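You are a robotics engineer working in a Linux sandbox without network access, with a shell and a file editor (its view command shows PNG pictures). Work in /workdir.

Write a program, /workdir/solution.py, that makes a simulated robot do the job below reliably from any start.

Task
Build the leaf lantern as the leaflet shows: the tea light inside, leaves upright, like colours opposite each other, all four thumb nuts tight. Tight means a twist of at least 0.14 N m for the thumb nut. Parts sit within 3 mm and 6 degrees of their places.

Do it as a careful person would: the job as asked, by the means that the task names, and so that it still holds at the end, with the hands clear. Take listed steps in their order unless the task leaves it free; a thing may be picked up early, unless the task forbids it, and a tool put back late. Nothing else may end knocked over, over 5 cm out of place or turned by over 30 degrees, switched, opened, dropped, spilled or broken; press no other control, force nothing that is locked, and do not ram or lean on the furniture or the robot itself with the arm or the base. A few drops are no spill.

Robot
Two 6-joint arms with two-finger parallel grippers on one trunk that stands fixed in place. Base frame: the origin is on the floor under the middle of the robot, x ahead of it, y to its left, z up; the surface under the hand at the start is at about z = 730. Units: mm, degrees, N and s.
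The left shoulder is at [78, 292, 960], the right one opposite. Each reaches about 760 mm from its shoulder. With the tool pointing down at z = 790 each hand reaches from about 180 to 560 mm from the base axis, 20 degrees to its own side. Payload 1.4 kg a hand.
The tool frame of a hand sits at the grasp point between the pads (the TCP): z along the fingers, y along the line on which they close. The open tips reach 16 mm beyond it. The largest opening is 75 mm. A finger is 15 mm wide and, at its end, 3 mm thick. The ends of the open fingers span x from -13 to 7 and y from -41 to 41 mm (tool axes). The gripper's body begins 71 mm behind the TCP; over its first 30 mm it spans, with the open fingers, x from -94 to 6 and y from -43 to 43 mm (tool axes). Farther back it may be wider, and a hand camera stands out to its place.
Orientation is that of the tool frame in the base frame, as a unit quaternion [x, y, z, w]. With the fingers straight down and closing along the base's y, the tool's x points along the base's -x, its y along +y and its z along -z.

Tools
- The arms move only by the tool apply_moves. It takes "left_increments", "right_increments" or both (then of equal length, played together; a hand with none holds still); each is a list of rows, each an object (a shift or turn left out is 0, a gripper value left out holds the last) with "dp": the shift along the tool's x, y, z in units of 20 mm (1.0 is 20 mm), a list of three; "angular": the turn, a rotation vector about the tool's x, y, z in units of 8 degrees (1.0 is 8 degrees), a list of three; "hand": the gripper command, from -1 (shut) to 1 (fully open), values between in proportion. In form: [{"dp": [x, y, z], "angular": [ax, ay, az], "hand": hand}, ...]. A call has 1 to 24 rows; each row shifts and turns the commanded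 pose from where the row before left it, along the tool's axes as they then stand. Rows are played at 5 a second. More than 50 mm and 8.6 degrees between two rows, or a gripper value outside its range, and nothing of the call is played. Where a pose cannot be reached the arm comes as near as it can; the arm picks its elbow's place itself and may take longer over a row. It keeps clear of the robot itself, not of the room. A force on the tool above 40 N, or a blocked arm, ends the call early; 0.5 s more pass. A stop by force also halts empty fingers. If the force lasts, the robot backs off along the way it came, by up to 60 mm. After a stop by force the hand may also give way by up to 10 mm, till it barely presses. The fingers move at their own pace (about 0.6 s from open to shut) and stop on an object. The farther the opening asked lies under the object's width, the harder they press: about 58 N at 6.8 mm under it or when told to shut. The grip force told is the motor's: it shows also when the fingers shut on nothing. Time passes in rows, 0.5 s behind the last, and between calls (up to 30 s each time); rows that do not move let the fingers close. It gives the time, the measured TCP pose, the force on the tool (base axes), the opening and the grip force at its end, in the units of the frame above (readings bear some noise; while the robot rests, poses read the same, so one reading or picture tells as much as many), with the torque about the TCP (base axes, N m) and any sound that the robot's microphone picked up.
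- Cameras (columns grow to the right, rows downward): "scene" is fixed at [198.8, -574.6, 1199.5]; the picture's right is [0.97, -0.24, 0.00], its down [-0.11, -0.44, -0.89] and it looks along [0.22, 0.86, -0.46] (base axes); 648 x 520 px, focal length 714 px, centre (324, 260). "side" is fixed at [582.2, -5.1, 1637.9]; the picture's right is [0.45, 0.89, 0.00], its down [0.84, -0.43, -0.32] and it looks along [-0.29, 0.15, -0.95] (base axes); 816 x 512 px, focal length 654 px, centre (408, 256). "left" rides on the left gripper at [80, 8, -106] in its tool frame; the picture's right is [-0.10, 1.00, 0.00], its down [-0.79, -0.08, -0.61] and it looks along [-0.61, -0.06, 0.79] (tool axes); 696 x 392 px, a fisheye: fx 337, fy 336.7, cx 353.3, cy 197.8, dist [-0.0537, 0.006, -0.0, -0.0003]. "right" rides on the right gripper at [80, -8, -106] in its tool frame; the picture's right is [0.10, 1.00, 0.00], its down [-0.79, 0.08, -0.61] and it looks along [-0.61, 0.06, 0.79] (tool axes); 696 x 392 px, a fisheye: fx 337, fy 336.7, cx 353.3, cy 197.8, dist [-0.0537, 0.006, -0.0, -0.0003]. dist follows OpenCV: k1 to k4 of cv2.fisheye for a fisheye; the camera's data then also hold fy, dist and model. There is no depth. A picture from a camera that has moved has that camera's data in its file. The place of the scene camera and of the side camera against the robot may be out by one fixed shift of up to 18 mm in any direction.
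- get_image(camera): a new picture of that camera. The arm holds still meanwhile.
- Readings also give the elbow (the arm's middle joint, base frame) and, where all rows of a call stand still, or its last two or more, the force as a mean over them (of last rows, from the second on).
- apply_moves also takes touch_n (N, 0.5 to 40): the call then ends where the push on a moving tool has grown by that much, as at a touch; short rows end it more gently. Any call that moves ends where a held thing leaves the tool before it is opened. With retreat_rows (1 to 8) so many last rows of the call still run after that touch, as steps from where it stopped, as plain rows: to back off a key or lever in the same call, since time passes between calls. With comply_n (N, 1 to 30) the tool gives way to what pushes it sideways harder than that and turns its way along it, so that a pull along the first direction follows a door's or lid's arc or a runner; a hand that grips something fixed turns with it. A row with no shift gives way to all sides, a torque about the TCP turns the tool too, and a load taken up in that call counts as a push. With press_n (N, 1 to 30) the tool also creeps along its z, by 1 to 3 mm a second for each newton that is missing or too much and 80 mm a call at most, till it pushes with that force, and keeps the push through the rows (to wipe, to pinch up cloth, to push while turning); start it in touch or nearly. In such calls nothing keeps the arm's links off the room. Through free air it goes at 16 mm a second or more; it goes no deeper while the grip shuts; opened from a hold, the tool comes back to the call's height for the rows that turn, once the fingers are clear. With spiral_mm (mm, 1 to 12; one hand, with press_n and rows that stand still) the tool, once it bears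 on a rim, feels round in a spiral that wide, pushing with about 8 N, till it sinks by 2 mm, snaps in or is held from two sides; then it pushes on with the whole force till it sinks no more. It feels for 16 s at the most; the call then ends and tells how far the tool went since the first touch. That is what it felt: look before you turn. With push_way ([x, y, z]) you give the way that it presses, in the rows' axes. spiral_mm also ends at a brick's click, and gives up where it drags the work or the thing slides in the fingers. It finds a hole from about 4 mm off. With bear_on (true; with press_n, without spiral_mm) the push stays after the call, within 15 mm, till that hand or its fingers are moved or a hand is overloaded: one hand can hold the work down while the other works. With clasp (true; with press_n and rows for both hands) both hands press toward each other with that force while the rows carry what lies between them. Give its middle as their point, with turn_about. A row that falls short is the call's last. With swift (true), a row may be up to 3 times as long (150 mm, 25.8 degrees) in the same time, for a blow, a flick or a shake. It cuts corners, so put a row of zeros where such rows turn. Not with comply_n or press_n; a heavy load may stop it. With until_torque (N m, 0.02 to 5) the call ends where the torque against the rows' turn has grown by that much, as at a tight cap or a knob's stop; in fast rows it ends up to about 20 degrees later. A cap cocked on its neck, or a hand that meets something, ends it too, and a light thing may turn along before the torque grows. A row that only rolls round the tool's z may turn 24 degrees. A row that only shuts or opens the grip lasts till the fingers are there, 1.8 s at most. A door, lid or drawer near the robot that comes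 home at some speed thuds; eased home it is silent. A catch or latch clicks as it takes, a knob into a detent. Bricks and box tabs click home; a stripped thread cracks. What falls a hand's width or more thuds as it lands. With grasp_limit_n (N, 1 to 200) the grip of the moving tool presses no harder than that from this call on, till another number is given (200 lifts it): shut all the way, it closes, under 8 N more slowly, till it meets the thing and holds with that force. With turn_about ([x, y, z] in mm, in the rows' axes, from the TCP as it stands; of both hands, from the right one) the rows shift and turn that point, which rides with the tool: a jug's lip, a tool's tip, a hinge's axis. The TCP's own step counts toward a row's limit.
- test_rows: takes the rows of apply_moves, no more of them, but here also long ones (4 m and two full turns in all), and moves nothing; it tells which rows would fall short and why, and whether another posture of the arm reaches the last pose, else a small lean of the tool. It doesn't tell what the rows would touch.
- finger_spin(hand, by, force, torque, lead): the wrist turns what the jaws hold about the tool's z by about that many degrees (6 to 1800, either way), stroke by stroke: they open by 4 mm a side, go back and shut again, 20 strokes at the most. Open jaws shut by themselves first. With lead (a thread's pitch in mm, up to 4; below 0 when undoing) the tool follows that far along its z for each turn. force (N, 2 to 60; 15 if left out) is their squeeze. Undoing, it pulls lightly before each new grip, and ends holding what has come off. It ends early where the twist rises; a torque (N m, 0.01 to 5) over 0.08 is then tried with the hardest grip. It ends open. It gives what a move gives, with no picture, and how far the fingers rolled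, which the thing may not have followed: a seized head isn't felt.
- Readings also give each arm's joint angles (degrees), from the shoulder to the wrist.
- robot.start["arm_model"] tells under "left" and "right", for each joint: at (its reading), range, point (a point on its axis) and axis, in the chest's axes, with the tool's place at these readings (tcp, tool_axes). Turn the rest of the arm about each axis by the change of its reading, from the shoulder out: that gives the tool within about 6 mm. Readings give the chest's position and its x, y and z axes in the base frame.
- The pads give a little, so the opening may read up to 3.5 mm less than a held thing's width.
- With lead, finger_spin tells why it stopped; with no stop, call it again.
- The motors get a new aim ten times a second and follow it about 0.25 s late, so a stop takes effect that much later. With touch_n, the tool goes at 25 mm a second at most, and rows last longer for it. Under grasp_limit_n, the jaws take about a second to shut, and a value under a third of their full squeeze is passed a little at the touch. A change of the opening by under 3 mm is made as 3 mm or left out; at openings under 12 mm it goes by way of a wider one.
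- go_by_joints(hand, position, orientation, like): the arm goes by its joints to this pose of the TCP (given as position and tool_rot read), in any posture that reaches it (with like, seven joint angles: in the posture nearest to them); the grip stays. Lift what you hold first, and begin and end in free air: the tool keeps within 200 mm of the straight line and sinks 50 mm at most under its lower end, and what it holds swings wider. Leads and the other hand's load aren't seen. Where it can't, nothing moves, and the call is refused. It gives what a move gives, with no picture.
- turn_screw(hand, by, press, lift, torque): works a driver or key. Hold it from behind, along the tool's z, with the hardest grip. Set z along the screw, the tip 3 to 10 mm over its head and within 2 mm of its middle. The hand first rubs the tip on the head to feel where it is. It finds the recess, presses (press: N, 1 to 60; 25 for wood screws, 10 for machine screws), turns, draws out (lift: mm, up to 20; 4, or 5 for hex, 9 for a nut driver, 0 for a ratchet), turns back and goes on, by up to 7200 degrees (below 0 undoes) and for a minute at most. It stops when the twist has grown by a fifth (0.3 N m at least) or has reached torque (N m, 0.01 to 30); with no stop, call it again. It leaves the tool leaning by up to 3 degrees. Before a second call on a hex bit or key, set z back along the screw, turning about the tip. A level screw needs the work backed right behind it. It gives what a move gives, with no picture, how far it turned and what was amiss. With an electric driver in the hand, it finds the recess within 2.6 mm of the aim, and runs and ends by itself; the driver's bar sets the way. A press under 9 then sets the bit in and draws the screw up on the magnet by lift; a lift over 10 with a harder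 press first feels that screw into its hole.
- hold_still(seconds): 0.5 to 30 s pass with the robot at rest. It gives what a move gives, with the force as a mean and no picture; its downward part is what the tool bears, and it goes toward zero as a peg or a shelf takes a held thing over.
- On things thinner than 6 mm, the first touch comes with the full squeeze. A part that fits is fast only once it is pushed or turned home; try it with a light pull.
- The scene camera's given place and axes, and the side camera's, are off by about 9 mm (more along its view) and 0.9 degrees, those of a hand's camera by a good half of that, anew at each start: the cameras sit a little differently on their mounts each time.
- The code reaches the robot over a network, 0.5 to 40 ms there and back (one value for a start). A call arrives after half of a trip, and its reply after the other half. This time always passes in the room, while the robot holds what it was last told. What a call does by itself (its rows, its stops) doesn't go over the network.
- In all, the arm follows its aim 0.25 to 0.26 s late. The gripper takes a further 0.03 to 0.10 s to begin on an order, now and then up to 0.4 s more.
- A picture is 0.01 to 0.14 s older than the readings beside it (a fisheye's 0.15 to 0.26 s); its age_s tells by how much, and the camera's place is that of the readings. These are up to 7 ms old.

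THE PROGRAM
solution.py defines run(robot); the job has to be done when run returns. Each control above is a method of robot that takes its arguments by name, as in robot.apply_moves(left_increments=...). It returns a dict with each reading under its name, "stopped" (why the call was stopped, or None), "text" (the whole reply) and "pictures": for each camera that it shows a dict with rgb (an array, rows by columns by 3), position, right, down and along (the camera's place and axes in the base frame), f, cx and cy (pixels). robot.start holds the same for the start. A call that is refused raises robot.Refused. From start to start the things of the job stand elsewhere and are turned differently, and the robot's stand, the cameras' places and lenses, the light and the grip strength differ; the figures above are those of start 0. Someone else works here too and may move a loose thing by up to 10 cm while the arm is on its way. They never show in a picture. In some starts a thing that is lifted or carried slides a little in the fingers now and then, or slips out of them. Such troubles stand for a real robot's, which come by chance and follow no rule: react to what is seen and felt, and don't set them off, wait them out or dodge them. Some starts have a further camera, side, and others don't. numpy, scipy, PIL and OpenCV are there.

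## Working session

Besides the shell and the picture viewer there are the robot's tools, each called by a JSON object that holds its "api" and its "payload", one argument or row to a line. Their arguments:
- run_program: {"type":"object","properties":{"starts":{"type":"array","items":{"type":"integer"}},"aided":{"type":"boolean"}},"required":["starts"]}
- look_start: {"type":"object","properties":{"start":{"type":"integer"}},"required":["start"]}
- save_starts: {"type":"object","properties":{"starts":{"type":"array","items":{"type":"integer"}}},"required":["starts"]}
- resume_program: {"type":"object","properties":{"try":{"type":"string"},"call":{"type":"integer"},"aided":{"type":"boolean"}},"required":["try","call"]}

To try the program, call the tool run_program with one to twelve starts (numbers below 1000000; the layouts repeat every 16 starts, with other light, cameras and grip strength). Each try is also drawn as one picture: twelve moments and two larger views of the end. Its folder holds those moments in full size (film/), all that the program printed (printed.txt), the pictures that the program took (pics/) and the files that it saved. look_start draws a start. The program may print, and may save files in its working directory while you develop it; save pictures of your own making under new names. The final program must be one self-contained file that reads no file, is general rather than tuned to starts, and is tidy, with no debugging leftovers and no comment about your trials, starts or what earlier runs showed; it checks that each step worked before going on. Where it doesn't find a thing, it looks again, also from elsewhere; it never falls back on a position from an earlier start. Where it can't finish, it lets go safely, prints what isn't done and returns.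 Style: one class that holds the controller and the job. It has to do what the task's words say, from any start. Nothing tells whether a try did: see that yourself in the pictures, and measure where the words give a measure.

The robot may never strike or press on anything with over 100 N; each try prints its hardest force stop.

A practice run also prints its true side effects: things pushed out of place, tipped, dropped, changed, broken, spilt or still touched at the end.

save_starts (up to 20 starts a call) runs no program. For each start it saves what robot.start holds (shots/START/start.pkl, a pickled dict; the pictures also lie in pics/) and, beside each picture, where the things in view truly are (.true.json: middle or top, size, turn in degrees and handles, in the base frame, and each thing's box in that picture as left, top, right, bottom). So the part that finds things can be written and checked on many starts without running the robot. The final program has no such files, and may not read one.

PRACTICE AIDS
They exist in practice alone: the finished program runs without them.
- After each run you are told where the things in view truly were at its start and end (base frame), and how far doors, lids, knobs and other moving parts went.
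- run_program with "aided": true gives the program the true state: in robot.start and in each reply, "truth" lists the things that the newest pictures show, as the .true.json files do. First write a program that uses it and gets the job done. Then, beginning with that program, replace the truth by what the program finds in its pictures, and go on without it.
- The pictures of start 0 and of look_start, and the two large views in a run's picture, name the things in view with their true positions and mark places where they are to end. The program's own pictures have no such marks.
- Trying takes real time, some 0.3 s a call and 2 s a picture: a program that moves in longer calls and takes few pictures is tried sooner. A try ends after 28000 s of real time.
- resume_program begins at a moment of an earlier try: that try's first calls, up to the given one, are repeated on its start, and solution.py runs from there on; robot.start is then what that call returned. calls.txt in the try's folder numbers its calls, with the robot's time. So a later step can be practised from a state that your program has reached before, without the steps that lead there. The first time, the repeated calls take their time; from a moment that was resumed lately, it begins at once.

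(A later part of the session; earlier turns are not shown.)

```bash
cd /workdir; ls -R runs/002_start0; cut -c1-400 runs/002_start0/printed.txt | grep -v -E '^(left_|chest)' | head -120; head -20 runs/002_start0/calls.txt
```

```text
runs/002_start0:
calls.txt
film
film.png
pics
printed.txt
solution.py
test.txt

runs/002_start0/film:
00_0s.png
01_6s.png
02_6s.png
03_11s.png
04_11s.png
05_16s.png
06_16s.png
07_21s.png
08_21s.png
09_28s.png
10_28s.png
11_29s.png

runs/002_start0/pics:
000_left.json
000_left.png
000_right.json
000_right.png
000_scene.json
000_scene.png
000_side.json
000_side.png
004_right.json
004_right.png
039_right.json
039_right.png
040_left.json
040_left.png
/workdir/runs/002_start0 ['.link', 'solution.py', 'printed.txt', 'pics'] 2
['Refused', 'start']
dict_keys(['stopped', 'text', 'clock', 'left_position', 'left_tool_rot', 'left_force', 'left_torque', 'left_grip_width', 'left_grasp_force', 'left_joint angles', 'left_elbow', 'right_position', 'right_tool_rot', 'right_force', 'right_torque', 'right_grip_width', 'right_grasp_force', 'right_joint angles', 'right_elbow', 'chest position', 'chest axes', 'truth', 'pictures', 'arm_model'])
[{'name': 'battery tea light', 'centre': [293.0, -74.0, 755.0], 'size': [37.0, 37.0, 33.0], 'yaw': 100.0, 'tilt': 0, 'foot_top_z': [739.0, 772.0]}, {'name': 'grooved post', 'centre': [300.0, 437.0, 789.0], 'size': [20.0, 20.0, 100.0], 'yaw': -90.0, 'tilt': 0, 'foot_top_z': [739.0, 839.0]}, {'name': 'lantern pane', 'centre': [343.0, -113.0, 788.0], 'size': [86.0, 3.0, 98.0], 'yaw': -90.0, 'tilt': 2
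## up pics [] stopped None keys ["right joints allow a turn about the tool's z of"]
clock: 1.0
right_position: [272.6, -19.5, 1001.4]
right_tool_rot: [-0.002, 1.0, 0.001, 0.002]
right_force: [-2.0, -2.3, -2.0]
right_torque: [0.0, 0.0, 0.02]
right_grip_width: 75.0
right_grasp_force: 0.0
right_joint angles: [47.6, 24.9, 0.0, 69.2, 85.8, 90.1, 47.4]
right_elbow: [148.1, -203.0, 1199.1]
right joints allow a turn about the tool's z of: [70.0, -170.0]
0.5717728137969971
## zero pics [] stopped None keys ['left_mean force', 'right_mean force', "right joints allow a turn about the tool's z of"]
clock: 1.9
right_position: [272.9, -19.6, 1001.6]
right_tool_rot: [-0.002, 1.0, 0.001, 0.002]
right_force: [-0.5, -1.7, -1.6]
right_mean force: [-1.04, -0.81, -0.38]
right_torque: [0.02, -0.02, 0.01]
right_grip_width: 75.0
right_grasp_force: 0.0
right_joint angles: [47.5, 24.9, 0.0, 69.2, 85.8, 90.1, 47.3]
right_elbow: [148.1, -203.0, 1199.1]
right joints allow a turn about the tool's z of: [70.0, -170.0]
1.038740873336792
## hold pics [] stopped None keys ['left_mean force', 'right_mean force']
clock: 3.5
right_position: [273.0, -19.6, 1001.6]
right_tool_rot: [-0.002, 1.0, 0.001, 0.002]
right_force: [-0.5, -1.4, -0.9]
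right_mean force: [-0.68, -0.76, -0.53]
right_torque: [0.01, -0.03, 0.03]
right_grip_width: 75.0
right_grasp_force: 0.1
right_joint angles: [47.5, 24.9, 0.0, 69.1, 85.8, 90.1, 47.3]
right_elbow: [148.1, -203.0, 1199.1]
1.6281991004943848
## img pics ['right'] stopped None keys ['taken']
taken
2.419489622116089
4.2 [273.8, -17.7, 1001.9] [-0.6, -1.9, -1.2] [47.7, 25.4, 0.0, 68.4, 86.0, 90.1, 47.4]
5.0 [273.5, -17.5, 1002.0] [-0.7, -0.5, -0.1] [47.7, 25.3, 0.0, 68.4, 86.0, 90.1, 47.4]
5.7 [273.1, -16.3, 1002.3] [-1.2, -1.0, 0.0] [47.9, 25.5, 0.0, 68.1, 86.1, 90.1, 47.6]
6.5 [272.6, -15.3, 1001.4] [-0.4, -1.4, -0.7] [48.0, 25.6, 0.0, 68.1, 86.1, 90.1, 47.7]
7.2 [273.6, -14.0, 1001.7] [-1.0, -1.7, -1.2] [48.1, 26.0, 0.0, 67.5, 86.2, 90.1, 47.8]
8.0 [273.6, -13.9, 1001.7] [-1.1, -1.5, 0.5] [48.1, 26.0, 0.0, 67.5, 86.2, 90.1, 47.8]
8.7 [273.6, -13.9, 1001.8] [-1.2, -1.2, -0.8] [48.1, 26.0, 0.0, 67.5, 86.2, 90.1, 47.8]
9.5 [273.8, -14.5, 1001.6] [0.2, 0.3, 1.2] [48.0, 26.0, 0.0, 67.6, 86.2, 90.1, 47.7]
10.2 [273.5, -16.1, 1001.1] [2.1, 1.2, 0.4] [47.8, 25.8, 0.0, 68.0, 86.2, 90.1, 47.7]
11.0 [272.9, -17.1, 1000.8] [0.6, 1.2, 0.0] [47.8, 25.5, 0.0, 68.5, 86.0, 90.1, 47.7]
11.7 [273.8, -17.7, 1001.3] [1.7, 1.3, 1.0] [47.6, 25.4, 0.0, 68.5, 86.0, 90.1, 47.6]
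12.5 [273.1, -19.1, 1000.8] [1.2, 1.7, 0.8] [47.6, 25.2, 0.0, 69.0, 85.9, 90.1, 47.6]
13.2 [272.9, -19.1, 1000.9] [0.6, 1.1, 0.2] [47.6, 25.2, 0.0, 69.0, 86.0, 90.1, 47.6]
13.9 [271.7, -19.7, 1000.5] [0.9, 2.2, 0.3] [47.7, 24.8, 0.0, 69.6, 85.7, 90.1, 47.6]
14.7 [270.5, -19.7, 1001.1] [1.5, 1.3, 0.5] [47.8, 24.6, 0.0, 69.7, 85.7, 90.1, 47.6]
15.4 [269.6, -19.9, 1001.3] [1.1, 0.6, 0.4] [47.9, 24.4, 0.0, 69.9, 85.7, 90.1, 47.6]
16.2 [268.9, -19.1, 1002.1] [1.5, 1.5, 0.9] [48.0, 24.3, 0.0, 69.9, 85.7, 90.1, 47.8]
16.9 [267.4, -20.3, 1001.7] [0.7, 1.0, 1.1] [48.1, 24.0, 0.0, 70.4, 85.6, 90.1, 47.8]
17.7 [267.4, -20.2, 1001.6] [0.0, 0.0, -0.1] [48.1, 24.1, 0.0, 70.4, 85.6, 90.1, 47.8]
18.4 [268.4, -19.9, 1002.0] [-1.3, -1.0, -1.0] [48.0, 24.1, 0.0, 70.2, 85.6, 90.1, 47.8]
19.2 [270.1, -19.4, 1001.6] [-0.3, 0.1, -0.9] [47.9, 24.4, 0.0, 69.8, 85.6, 90.1, 47.8]
19.9 [270.6, -19.6, 1002.1] [-1.4, -1.8, -0.9] [47.8, 24.5, 0.0, 69.7, 85.7, 90.1, 47.7]
20.7 [271.5, -18.5, 1002.2] [-1.4, -1.2, -0.7] [47.8, 24.8, 0.0, 69.1, 85.8, 90.1, 47.7]
21.4 [272.4, -18.5, 1002.1] [-1.3, -1.6, -0.9] [47.7, 25.0, 0.0, 68.8, 85.9, 90.1, 47.7]
22.2 [272.4, -18.4, 1002.1] [-1.6, -0.8, -0.9] [47.7, 25.0, 0.0, 68.8, 85.9, 90.1, 47.7]
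22.9 [272.5, -18.4, 1002.1] [-0.9, -0.4, 0.0] [47.7, 25.0, 0.0, 68.8, 85.9, 90.1, 47.7]
23.7 [272.5, -18.4, 1002.1] [-0.2, -1.4, -0.4] [47.7, 25.0, 0.0, 68.8, 85.9, 90.1, 47.7]
24.4 [272.5, -18.4, 1002.1] [-1.8, -1.1, -0.4] [47.7, 25.0, 0.0, 68.8, 85.9, 90.1, 47.7]
14.106387615203857
## test pics [] stopped None keys ['right hand would fall short']
right hand would fall short: row 1, 2, 3 (row 1: joint 4 at its end (1 is at the shoulder); short by 171.0 mm and 0.0 degrees; no clear posture reaches the last pose from here)
## shut pics [] stopped None keys ['left_mean force', 'right_mean force', "left joints allow a turn about the tool's z of", "right joints allow a turn about the tool's z of"]
clock: 25.6
right_position: [272.1, -19.0, 1001.6]
right_tool_rot: [0.0, 1.0, 0.0, 0.001]
right_force: [0.6, 1.2, 0.6]
right_mean force: [0.38, 0.7, 0.33]
right_torque: [-0.03, 0.02, 0.05]
right_grip_width: 0.0
right_grasp_force: 41.0
right_joint angles: [47.7, 24.9, 0.0, 69.1, 85.9, 90.1, 47.7]
right_elbow: [148.1, -203.1, 1199.2]
left joints allow a turn about the tool's z of: [150.0, -100.0]
right joints allow a turn about the tool's z of: [70.0, -170.0]
[{'name': 'battery tea light', 'centre': [293.0, -74.0, 755.0], 'size': [37.0, 37.0, 33.0], 'yaw': 100.0, 'tilt': 0, 'foot_top_z': [739.0, 772.0]}, {'name': 'grooved post', 'centre': [300.0, 437.0, 789.0], 'size': [20.0, 20.0, 100.0], 'yaw': -90.0, 'tilt': 0, 'foot_top_z': [739.0, 839.0]}, {'name': 'lantern pane', 'centre': [343.0, -113.0, 788.0], 'size': [86.0, 3.0, 98.0], 'yaw': -90.0, 'tilt': 2
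## spin pics [] stopped the jaws are shut, and hold nothing keys ['left_mean force', 'right_mean force', 'fingers rolled', 'strokes']
clock: 27.7
right_position: [272.1, -19.0, 1001.6]
right_tool_rot: [0.0, 1.0, 0.0, 0.001]
right_force: [-0.8, 0.0, -0.2]
right_mean force: [0.41, 0.63, 0.25]
right_torque: [0.02, 0.01, -0.02]
right_grip_width: 0.0
right_grasp_force: 41.0
right_joint angles: [47.7, 24.9, 0.0, 69.1, 85.9, 90.1, 47.7]
right_elbow: [148.1, -203.1, 1199.2]
fingers rolled: 0.0
strokes: 0
stopped: the jaws are shut, and hold nothing
## joints pics [] stopped None keys []
clock: 28.8
right_position: [350.5, -150.0, 979.6]
right_tool_rot: [0.002, 1.0, -0.001, 0.003]
right_force: [-1.9, 0.0, -0.1]
right_torque: [0.01, -0.03, -0.05]
right_grip_width: 0.0
right_grasp_force: 40.7
right_joint angles: [24.2, 20.8, 0.0, 80.0, 79.0, 90.2, 24.4]
right_elbow: [164.0, -252.9, 1206.9]
18.100693464279175
1 1.0 s apply_moves
2 1.9 s apply_moves
3 3.5 s hold_still
4 3.5 s get_image
5 4.2 s apply_moves
6 5.0 s apply_moves
7 5.7 s apply_moves
8 6.5 s apply_moves
9 7.2 s apply_moves
10 8.0 s apply_moves
11 8.7 s apply_moves
12 9.5 s apply_moves
13 10.2 s apply_moves
14 11.0 s apply_moves
15 11.7 s apply_moves
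16 12.5 s apply_moves
17 13.2 s apply_moves
18 13.9 s apply_moves
19 14.7 s apply_moves
20 15.4 s apply_moves
```

```bash
cd /workdir; mkdir -p dev; cat > dev/lib0.py <<'EOF'
import numpy as np, pickle, cv2, time
from scipy.spatial.transform import Rotation as Rot
def rv(v): return Rot.from_rotvec(np.asarray(v,float),degrees=True).as_matrix()
def vr(R): return Rot.from_matrix(R).as_rotvec(degrees=True)
def T_(R=np.eye(3),p=(0,0,0)):
    T=np.eye(4); T[:3,:3]=R; T[:3,3]=p; return T
def inv(T): return T_(T[:3,:3].T,-T[:3,:3].T@T[:3,3])
DOWN=np.diag([-1.,1,-1])
def tool(p,yaw=0,tilt=0,roll=0):
    return T_(rv([0,0,yaw])@rv([roll,0,0])@rv([0,-tilt,0])@DOWN,p)
def read(r,h): return T_(Rot.from_quat(r[h+'_tool_rot']).as_matrix(),r[h+'_position'])
J6=[0,1,3,4,5,6]
class Kin:
    def __init__(s,start,h):
        m=start['arm_model'][h]
        C=T_(np.array(start['chest axes']).T,start['chest position'])
        s.at=np.array(m['at'])[J6]; s.rng=np.array(m['range'])[J6]
        s.pt=np.array(m['point'])[J6]@C[:3,:3].T+C[:3,3]; s.ax=np.array(m['axis'])[J6]@C[:3,:3].T
        s.ax/=np.linalg.norm(s.ax,axis=1)[:,None]
        s.T0=C@T_(Rot.from_matrix(np.array(m['tool_axes']).T).as_matrix(),m['tcp'])
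    def fk(s,q,full=False):
        T=np.eye(4); A=[];P=[]
        for i in range(6):
            A.append(T[:3,:3]@s.ax[i]); P.append(T[:3,:3]@s.pt[i]+T[:3,3])
            R=cv2.Rodrigues(s.ax[i]*np.radians(q[i]-s.at[i]))[0]
            T=T@T_(R,s.pt[i]-R@s.pt[i])
        T=T@s.T0
        if full: return T,np.array(A),np.array(P)
        return T
    def ik(s,G,q=None):
        q=(s.at if q is None else q).copy()
        for it in range(40):
            T,A,P=s.fk(q,True)
            e=np.r_[G[:3,3]-T[:3,3],200*cv2.Rodrigues(G[:3,:3]@T[:3,:3].T)[0].ravel()]
            if np.abs(e).max()<.02: break
            J=np.vstack([np.cross(A,T[:3,3]-P).T,200*A.T])
            dq=np.degrees(np.linalg.solve(J.T@J+25*np.eye(6),J.T@e))
            dq*=min(1,20/np.abs(dq).max())
            q=np.clip(q+dq,s.rng[:,0],s.rng[:,1])
        return q,np.linalg.norm(e)
class Dev:
    def __init__(s,robot):
        s.robot=robot; s.r=robot.start
        s.cmd={h:read(s.r,h) for h in('left','right')}
        s.log=[]
    def rows(s,h,G,step=30,astep=7):
        C=s.cmd[h]; d=G[:3,3]-C[:3,3]; w=vr(C[:3,:3].T@G[:3,:3])
        n=max(1,int(np.ceil(max(np.linalg.norm(d)/step,np.linalg.norm(w)/astep))))
        out=[]
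        for i in range(n):
            R=C[:3,:3]@rv(w*i/n)
            out.append({'dp':(R.T@d/n/20).tolist(),'angular':(w/n/8).tolist()})
        return out
    def go(s,h,G,hand=None,step=30,astep=7,settle=1,**kw):
        rows=s.rows(h,G,step,astep)+[{} for _ in range(settle)]
        if hand is not None: rows[0]['hand']=hand
        for i in range(0,len(rows),24):
            s.r=s.robot.apply_moves(**{h+'_increments':rows[i:i+24]},**kw)
            if s.r['stopped']:
                print('stopped',s.r['stopped']); s.cmd[h]=read(s.r,h); return s.r
        s.cmd[h]=G.copy()
        return s.r
    def grip(s,h,v,**kw):
        s.r=s.robot.apply_moves(**{h+'_increments':[{'hand':v}]},**kw); return s.r
    def snap(s,cam,tag=''):
        r=s.robot.get_image(camera=cam)
        s.log.append(dict(cam=cam,tag=tag,pic=r['pictures'][cam],r={k:v for k,v in s.r.items() if k not in('pictures','text')},cmd={k:v.copy() for k,v in s.cmd.items()},truth=r.get('truth')))
        return r
    def save(s):
        pickle.dump(dict(start={k:v for k,v in s.robot.start.items()},log=s.log),open('log.pkl','wb'))
EOF
cat > dev/reach.py <<'EOF'
from lib0 import *
st=pickle.load(open('../shots/0/start.pkl','rb'))
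K={h:Kin(st,h) for h in('left','right')}
for s in range(1,5):
    d=pickle.load(open(f'../shots/{s}/start.pkl','rb'))
    for h in K:
        T=K[h].fk(np.array(d[h+'_joint angles'])[J6]); print(np.round(T[:3,3]-d[h+'_position'],1),np.round(vr(T[:3,:3]@read(d,h)[:3,:3].T),2))
k=K['right']
for z in(750,830,870,900,930,970,1000,1050):
    row=[]
    for tilt in(0,10,20,30,40,50):
        ok=[r for r in range(100,800,10) if k.ik(tool([60+r,-300,z],0,tilt))[1]<.5]
        row.append((ok[0],ok[-1]) if ok else None)
    print(z,row)
EOF
cd dev; python3 reach.py
```

```text
[ 0.1  0.2 -0.2] [0.12 0.02 0.02]
[-0.4  0.1 -0.1] [-0.13  0.06  0.08]
[ 0.3 -0.3 -0.2] [ 0.01  0.01 -0.01]
[ 0.2 -0.1  0.1] [-0.05 -0.02  0.01]
[-0.1  0.2 -0.4] [0.04 0.06 0.12]
[ 0.2 -0.  -0.3] [ 0.04  0.02 -0.03]
[-0.  -0.   0.2] [0.07 0.02 0.02]
[ 0.3 -0.   0.3] [-0.13 -0.03 -0.02]
750 [(100, 490), (100, 530), (140, 570), (190, 610), (230, 650), (260, 690)]
830 [(100, 480), (100, 520), (100, 560), (100, 600), (120, 650), (240, 680)]
870 [(100, 460), (100, 510), (100, 550), (100, 590), (110, 640), (150, 680)]
900 [(100, 450), (100, 500), (100, 540), (100, 590), (100, 630), (140, 670)]
930 [(100, 430), (100, 480), (100, 530), (100, 570), (100, 620), (120, 660)]
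970 [(100, 390), (100, 460), (100, 510), (100, 550), (100, 600), (100, 650)]
1000 [(100, 350), (100, 430), (100, 490), (100, 540), (100, 590), (100, 630)]
1050 [None, (150, 360), (110, 440), (100, 500), (100, 560), (100, 610)]
```

```bash
cd /workdir; cat > dev/mk.sh <<'EOF'
#!/bin/bash
cat "$@" > /workdir/solution.py
EOF
chmod +x dev/mk.sh; cat > dev/p1.py <<'EOF'

def run(robot):
    d=Dev(robot)
    def S(h,p,yaw=0,tilt=0,roll=0,tag='',**k):
        r=d.go(h,tool(p,yaw,tilt,roll),settle=2,**k); d.snap(h,tag)
        print(len(d.log)-1,h,tag,p,yaw,tilt,r[h+'_position'],r[h+'_joint angles'])
    d.go('right',tool([300,-250,980]))
    for p,y,t in [([350,100,960],0,0),([400,100,930],0,0),([450,100,920],0,0),([400,100,900],0,0),([400,100,900],-40,0),([400,100,900],-80,0),([400,100,900],-120,0),([400,100,900],40,0),([420,100,920],0,-20),([360,100,920],0,20),([330,150,920],0,0),([330,50,920],0,0)]:
        S('left',p,y,t,tag='base')
    S('left',[290,100,900],tag='base')
    S('left',[290,100,830],tag='base')
    S('left',[310,100,790],0,0,tag='base')
    S('left',[290,130,790],0,0,tag='nut')
    S('left',[220,110,810],0,0,tag='dome')
    S('left',[260,110,830],0,-20,tag='dome')
    S('left',[290,130,900],0,0,tag='')
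    S('left',[300,272,900],0,0,tag='post')
    S('left',[300,272,865],0,0,tag='post')
    S('left',[330,300,865],0,-20,tag='post')
    S('left',[360,300,870],0,0,tag='post')
    S('left',[250,300,865],0,0,tag='post')
    S('left',[220,300,830],0,0,tag='post')
    S('left',[250,300,900],0,0,tag='post')
    S('left',[422,301,900],0,0,tag='roof')
    S('left',[440,301,830],0,-10,tag='roof')
    S('left',[440,301,920],0,0,tag='roof')
    S('left',[440,150,960],0,25,tag='leaflet')
    S('left',[440,20,960],0,25,tag='leaflet')
    d.go('left',tool([300,350,980]))
    for p,y,t in [([300,-113,920],0,0),([400,-113,900],0,0),([400,-113,880],80,0),([400,-113,870],45,0),([290,-113,870],0,0),([280,-90,810],0,0),([280,-90,920],0,0),([350,100,920],0,0),([400,100,900],0,20),([400,100,900],40,20),([400,100,900],90,0),([360,100,900],45,35),([400,50,920],45,0)]:
        S('right',p,y,t,tag='R')
    d.go('right',tool([300,-100,950]))
    for h in('left','right'):
        for v in(0,-.5,-1):
            print(d.grip(h,v)[h+'_grip_width']); d.snap(h,'fingers')
    d.snap('scene'); d.snap('side')
    d.save()
EOF
dev/mk.sh dev/lib0.py dev/p1.py
```

```text
(no output)
```

{"api": "run_program", "payload": {
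  "starts": [0]
}}

```text
start 0: the program ran to its end; ended at 99 s after 106 calls; force stops 1, the hardest at 45 N; side effects: none; picture: runs/003_start0/film.png
truly, at the start (base frame, mm): battery tea light middle [293.0, -74.0, 755.0], turned 100.0 degrees; grooved post middle [300.0, 437.0, 789.0], turned -90.0 degrees; lantern pane middle [343.0, -113.0, 788.0], turned -90.0 degrees; grooved post middle [300.0, 382.0, 789.0], turned -90.0 degrees; lantern pane middle [433.0, -113.0, 788.0], turned -90.0 degrees; grooved post middle [300.0, 327.0, 789.0], turned -90.0 degrees; lantern pane middle [478.0, -113.0, 788.0], turned -90.0 degrees; grooved post middle [300.0, 272.0, 789.0], turned -90.0 degrees; lantern pane middle [388.0, -113.0, 788.0], turned -90.0 degrees; lantern roof middle [422.0, 301.0, 750.0], turned 138.0 degrees; lantern dome middle [190.0, 109.0, 757.0], turned 77.0 degrees; thumb nut middle [251.0, 66.0, 746.0], turned -65.0 degrees; thumb nut middle [290.0, 24.0, 746.0], turned 5.0 degrees; thumb nut middle [288.0, 148.0, 746.0], turned 158.0 degrees; thumb nut middle [293.0, 106.0, 746.0], turned -101.0 degrees; lantern work board middle [350.0, 122.0, 745.0], turned -90.0 degrees
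truly, at the end (base frame, mm): battery tea light middle [293.0, -74.0, 755.0], turned 100.0 degrees; grooved post middle [300.0, 437.0, 789.0], turned -90.0 degrees; lantern pane middle [343.0, -113.0, 788.0], turned -90.0 degrees; grooved post middle [300.0, 382.0, 789.0], turned -90.0 degrees; lantern pane middle [433.0, -113.0, 788.0], turned -90.0 degrees; grooved post middle [300.0, 327.0, 789.0], turned -90.0 degrees; lantern pane middle [478.0, -113.0, 788.0], turned -90.0 degrees; grooved post middle [300.0, 272.0, 789.0], turned -90.0 degrees; lantern pane middle [388.0, -113.0, 788.0], turned -90.0 degrees; lantern roof middle [422.0, 301.0, 750.0], turned 138.0 degrees; lantern dome middle [190.0, 109.0, 757.0], turned 77.0 degrees; thumb nut middle [251.0, 66.0, 746.0], turned -65.0 degrees; thumb nut middle [290.0, 24.0, 746.0], turned 5.0 degrees; thumb nut middle [288.0, 148.0, 746.0], turned 158.0 degrees; thumb nut middle [293.0, 106.0, 746.0], turned -101.0 degrees; lantern work board middle [350.0, 122.0, 745.0], turned -90.0 degrees
8.9, 899.0] [32.0, 13.8, 0.0, 107.7, 58.3, 90.3, 32.1]
19 left post [300, 272, 900] 0 0 [300.6, 273.6, 901.7] [5.7, 5.6, 0.0, 116.8, 57.3, 90.8, 6.0]
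20 left post [300, 272, 865] 0 0 [300.8, 274.0, 866.3] [5.7, 8.6, 0.0, 122.0, 49.0, 90.8, 5.9]
21 left post [330, 300, 865] 0 -20 [328.9, 298.6, 866.0] [0.2, 32.3, 0.0, 96.2, 71.0, 90.0, 0.7]
22 left post [360, 300, 870] 0 0 [359.7, 300.4, 871.7] [0.0, 19.8, 0.0, 106.4, 53.6, 90.2, 0.3]
23 left post [250, 300, 865] 0 0 [250.7, 299.3, 866.9] [0.3, -2.1, 0.0, 133.3, 48.6, 90.2, 0.5]
24 left post [220, 300, 830] 0 0 [229.9, 299.5, 843.6] [0.3, -3.7, 0.0, 141.0, 42.5, 90.2, 0.6]
25 left post [250, 300, 900] 0 0 [261.3, 299.1, 913.9] [0.3, -4.2, 0.0, 123.8, 60.0, 90.2, 0.5]
26 left roof [422, 301, 900] 0 0 [433.7, 300.8, 913.9] [0.0, 33.2, 0.0, 76.5, 69.7, 90.2, 0.1]
27 left roof [440, 301, 830] 0 -10 [451.7, 301.5, 843.9] [-0.2, 51.9, 0.0, 63.1, 74.5, 90.0, 0.1]
28 left roof [440, 301, 920] 0 0 [450.4, 301.3, 931.9] [-0.2, 37.4, 0.0, 65.7, 76.5, 90.1, 0.1]
29 left leaflet [440, 150, 960] 0 25 [449.9, 149.7, 973.2] [22.7, 19.5, 0.0, 83.9, 53.4, 99.4, 20.9]
30 left leaflet [440, 20, 960] 0 25 [449.7, 20.0, 973.8] [38.0, 37.3, 0.0, 56.9, 65.3, 105.3, 35.2]
31 right R [300, -113, 920] 0 0 [298.6, -115.7, 922.3] [33.2, 15.4, 0.0, 100.2, 64.3, 90.1, 32.9]
32 right R [400, -113, 900] 0 0 [402.0, -115.5, 901.4] [25.6, 36.2, 0.0, 74.7, 68.8, 90.2, 25.7]
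33 right R [400, -113, 880] 80 0 [400.3, -116.9, 879.5] [33.2, 34.7, 0.0, 82.3, 63.2, 90.4, -46.6]
34 right R [400, -113, 870] 45 0 [400.5, -115.7, 870.7] [30.3, 38.1, 0.0, 78.6, 63.1, 90.5, -15.0]
35 right R [290, -113, 870] 0 0 [291.4, -117.2, 869.6] [33.8, 17.9, 0.0, 109.6, 52.9, 90.4, 33.5]
36 right R [280, -90, 810] 0 0 [282.0, -91.5, 809.3] [38.2, 25.7, 0.0, 114.1, 40.4, 90.3, 37.8]
37 right R [280, -90, 920] 0 0 [281.5, -92.4, 918.4] [38.2, 15.8, 0.0, 100.6, 63.8, 90.3, 37.9]
38 right R [350, 100, 920] 0 0 [338.9, 63.2, 920.3] [48.5, 55.6, 0.0, 36.4, 87.7, 90.3, 48.4]
39 right R [400, 100, 900] 0 20 [387.5, 62.6, 899.4] [49.3, 45.6, 0.0, 58.6, 62.3, 105.2, 47.8]
40 right R [400, 100, 900] 40 20 [387.7, 64.1, 898.3] [48.4, 41.9, 0.0, 65.8, 52.1, 93.3, 8.1]
41 right R [400, 100, 900] 90 0 [387.3, 62.5, 898.6] [50.2, 66.5, 0.0, 19.7, 88.0, 89.7, -27.1]
42 right R [360, 100, 900] 45 35 [348.6, 69.5, 895.5] [54.7, 22.0, 0.0, 104.1, 15.4, 102.3, 18.1]
43 right R [400, 50, 920] 45 0 [374.8, 11.6, 913.7] [43.3, 45.9, 0.0, 54.8, 73.4, 89.2, 11.0]
38.0
19.0
0.0
38.0
19.0
0.0
```

```bash
cd /workdir; head -30 runs/003_start0/printed.txt; grep stopped runs/003_start0/printed.txt; cat > dev/mont.py <<'EOF'
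import sys,pickle,cv2,numpy as np
L=pickle.load(open(sys.argv[1]+'/log.pkl','rb'))['log']
ids=[int(a) for a in sys.argv[3:]]
ims=[]
for i in ids:
    im=L[i]['pic']['rgb'][:,:,::-1].copy()
    im=cv2.resize(im,(696,392))
    cv2.putText(im,str(i),(5,25),0,1,(0,0,255),2); ims.append(im)
while len(ims)%2: ims.append(ims[0]*0)
cv2.imwrite(sys.argv[2],np.vstack([np.hstack(ims[i:i+2]) for i in range(0,len(ims),2)]))
EOF
python3 dev/mont.py runs/003_start0 v/a.png 0 3 5 8 13 14; python3 dev/mont.py runs/003_start0 v/b.png 16 20 21 22 24 27
```

```text
0 left base [350, 100, 960] 0 0 [350.7, 100.4, 960.8] [30.7, 26.6, 0.0, 76.0, 77.6, 89.7, 30.8]
1 left base [400, 100, 930] 0 0 [400.7, 101.5, 929.9] [27.2, 37.5, 0.0, 66.2, 76.4, 89.8, 27.5]
2 left base [450, 100, 920] 0 0 [449.7, 101.3, 920.4] [24.5, 51.8, 0.0, 43.3, 84.9, 89.8, 24.9]
3 left base [400, 100, 900] 0 0 [399.2, 103.2, 899.6] [27.1, 37.7, 0.0, 72.7, 69.8, 89.8, 27.2]
4 left base [400, 100, 900] -40 0 [400.1, 101.6, 899.8] [31.2, 39.0, 0.0, 70.5, 70.5, 90.0, -8.5]
5 left base [400, 100, 900] -80 0 [400.3, 101.1, 900.1] [34.8, 35.8, 0.0, 75.7, 68.6, 90.0, -45.0]
6 left base [400, 100, 900] -120 0 [400.2, 100.7, 899.1] [36.7, 29.8, 0.0, 85.3, 65.2, 90.0, -83.2]
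7 left base [400, 100, 900] 40 0 [399.8, 100.2, 898.8] [24.7, 32.7, 0.0, 80.9, 66.4, 90.1, 64.6]
8 left base [420, 100, 920] 0 -20 [410.8, 100.9, 910.7] [23.1, 50.0, 0.0, 51.9, 87.9, 83.9, 39.8]
9 left base [360, 100, 920] 0 20 [354.2, 83.6, 901.7] [42.1, 14.7, 0.0, 106.3, 44.6, 114.6, 55.2]
10 left base [330, 150, 920] 0 0 [311.2, 122.8, 898.8] [33.1, 12.2, 0.0, 108.7, 54.6, 97.6, 49.7]
11 left base [330, 50, 920] 0 0 [339.3, 26.4, 896.3] [42.3, 29.9, 0.0, 84.7, 62.0, 98.0, 58.8]
12 left base [290, 100, 900] 0 0 [290.8, 64.9, 870.4] [43.0, 18.8, 0.0, 106.9, 51.3, 98.0, 59.5]
13 left base [290, 100, 830] 0 0 [300.3, 70.8, 801.5] [41.3, 26.5, 0.0, 113.7, 36.4, 98.0, 58.0]
stopped stopped in row 3 (left hand): the force on the tool passed its limit at 45 N (the readings are from after the stop); the commanded pose is now the measured one
14 left base [310, 100, 790] 0 0 [301.4, 72.1, 796.9] [40.4, 28.0, 0.0, 112.8, 36.8, 96.7, 56.7]
15 left nut [290, 130, 790] 0 0 [302.8, 109.2, 795.6] [32.2, 24.8, 0.0, 119.2, 30.9, 86.9, 32.1]
16 left dome [220, 110, 810] 0 0 [222.6, 108.8, 810.2] [42.8, 15.0, 0.0, 129.5, 35.1, 90.1, 43.0]
17 left dome [260, 110, 830] 0 -20 [262.0, 110.0, 830.5] [32.5, 33.2, 0.0, 103.6, 60.0, 79.8, 31.1]
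18 left  [290, 130, 900] 0 0 [291.3, 128.9, 899.0] [32.0, 13.8, 0.0, 107.7, 58.3, 90.3, 32.1]
19 left post [300, 272, 900] 0 0 [300.6, 273.6, 901.7] [5.7, 5.6, 0.0, 116.8, 57.3, 90.8, 6.0]
20 left post [300, 272, 865] 0 0 [300.8, 274.0, 866.3] [5.7, 8.6, 0.0, 122.0, 49.0, 90.8, 5.9]
21 left post [330, 300, 865] 0 -20 [328.9, 298.6, 866.0] [0.2, 32.3, 0.0, 96.2, 71.0, 90.0, 0.7]
22 left post [360, 300, 870] 0 0 [359.7, 300.4, 871.7] [0.0, 19.8, 0.0, 106.4, 53.6, 90.2, 0.3]
23 left post [250, 300, 865] 0 0 [250.7, 299.3, 866.9] [0.3, -2.1, 0.0, 133.3, 48.6, 90.2, 0.5]
24 left post [220, 300, 830] 0 0 [229.9, 299.5, 843.6] [0.3, -3.7, 0.0, 141.0, 42.5, 90.2, 0.6]
25 left post [250, 300, 900] 0 0 [261.3, 299.1, 913.9] [0.3, -4.2, 0.0, 123.8, 60.0, 90.2, 0.5]
26 left roof [422, 301, 900] 0 0 [433.7, 300.8, 913.9] [0.0, 33.2, 0.0, 76.5, 69.7, 90.2, 0.1]
27 left roof [440, 301, 830] 0 -10 [451.7, 301.5, 843.9] [-0.2, 51.9, 0.0, 63.1, 74.5, 90.0, 0.1]
28 left roof [440, 301, 920] 0 0 [450.4, 301.3, 931.9] [-0.2, 37.4, 0.0, 65.7, 76.5, 90.1, 0.1]
stopped stopped in row 3 (left hand): the force on the tool passed its limit at 45 N (the readings are from after the stop); the commanded pose is now the measured one
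```

View /workdir/v/a.png

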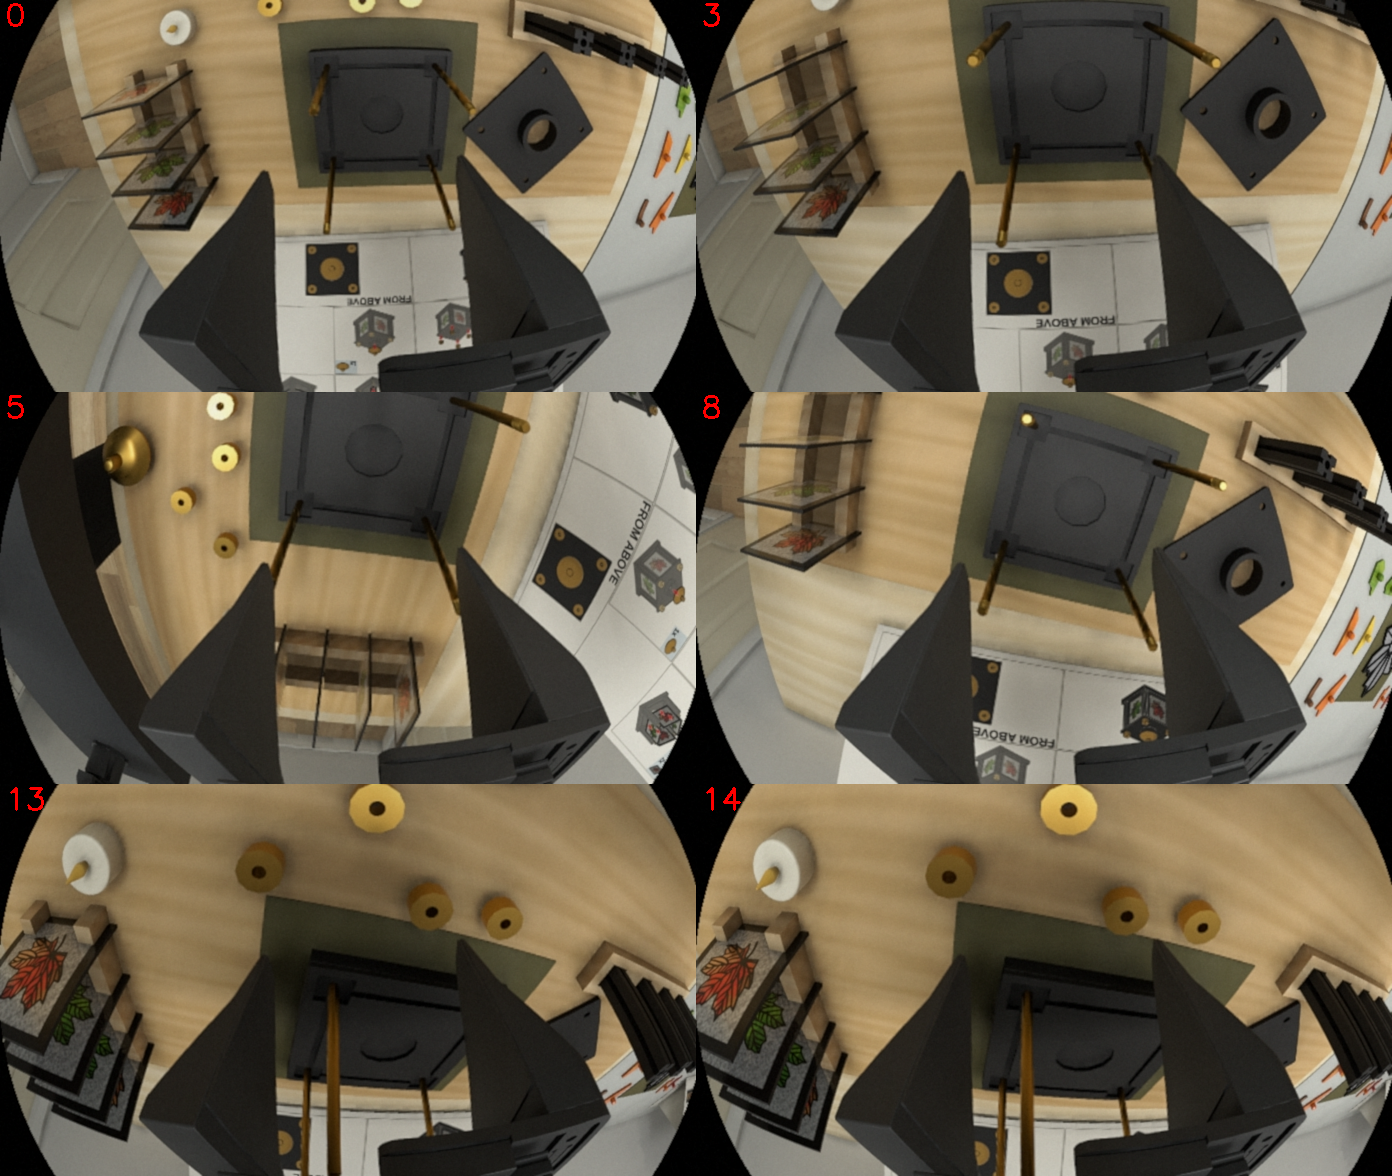

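View /workdir/v/b.png

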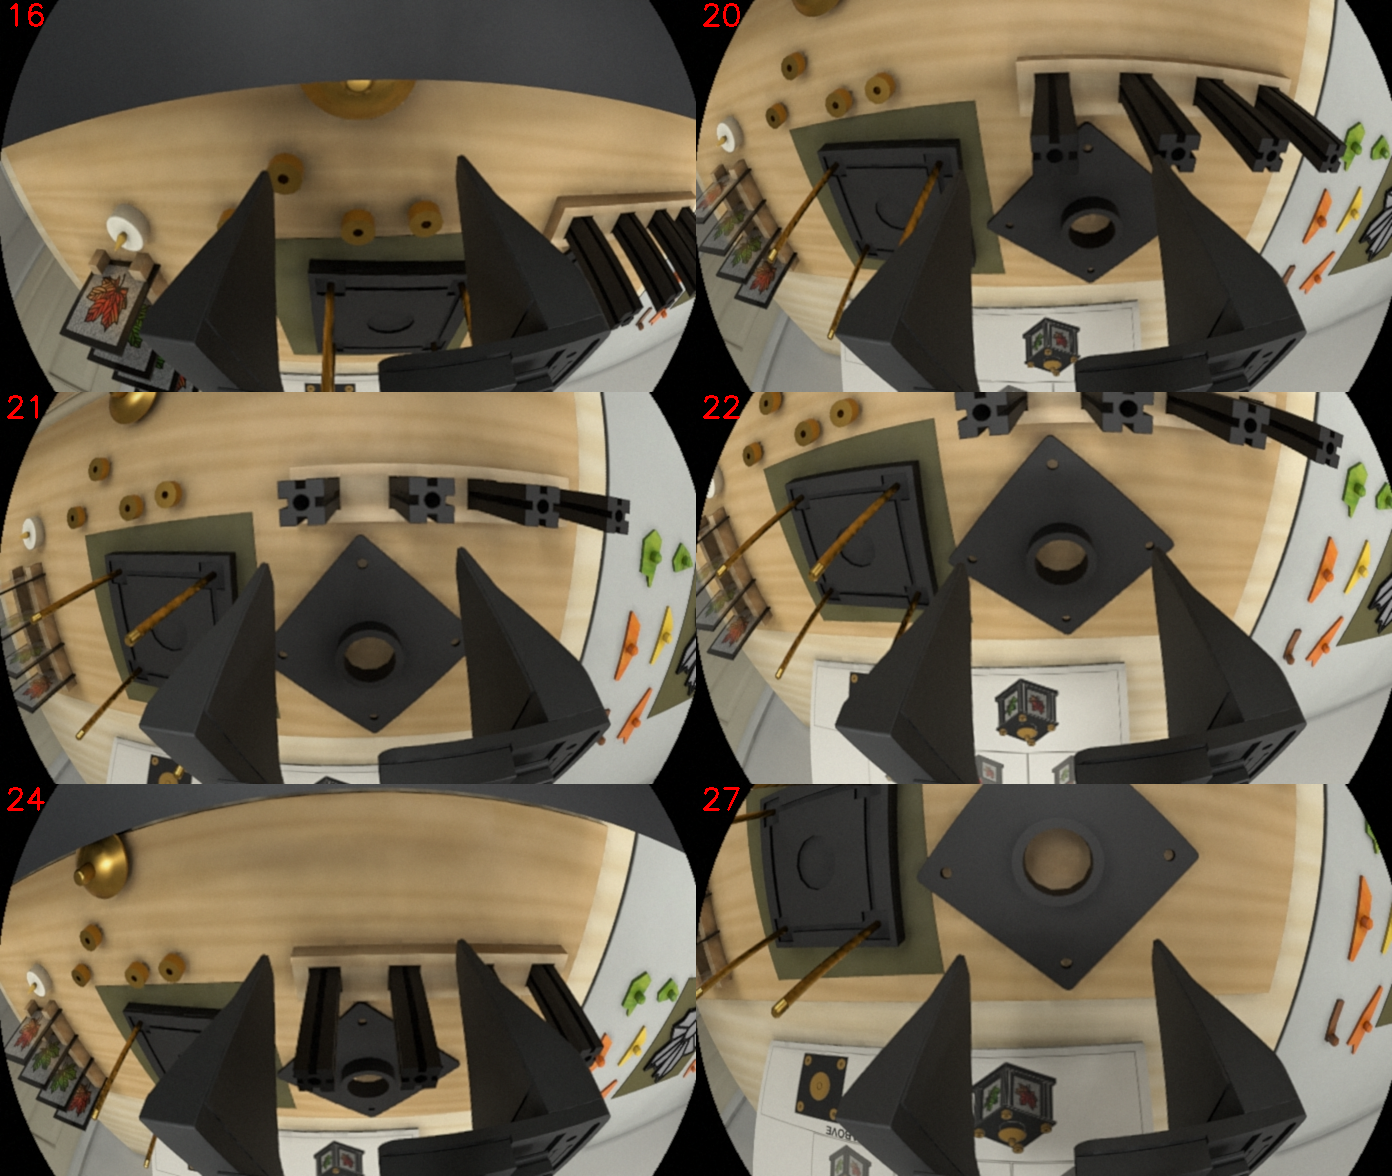

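```bash
cd /workdir; cat > dev/crop.py <<'EOF'
import sys,pickle,cv2,numpy as np
L=pickle.load(open(sys.argv[1]+'/log.pkl','rb'))['log']
ims=[]
for a in sys.argv[3:]:
    i,x,y,w=[int(v) for v in a.split(',')]
    im=L[i]['pic']['rgb'][:,:,::-1]
    c=cv2.getRectSubPix(np.ascontiguousarray(im),(w,w*3//4),(x,y))
    c=cv2.resize(c,(720,540),interpolation=cv2.INTER_CUBIC)
    c=(255*(c/255.)**.55).astype(np.uint8)
    cv2.putText(c,a,(5,25),0,.8,(0,0,255),2); ims.append(c)
while len(ims)%2: ims.append(ims[0]*0)
cv2.imwrite(sys.argv[2],np.vstack([np.hstack(ims[i:i+2]) for i in range(0,len(ims),2)]))
EOF
python3 dev/crop.py runs/003_start0 v/a.png 21,310,110,100 3,380,100,280 27,90,190,100 13,400,160,260; python3 dev/mont.py runs/003_start0 v/b.png 30 33 36 42 46 49
```

```text
(no output)
```

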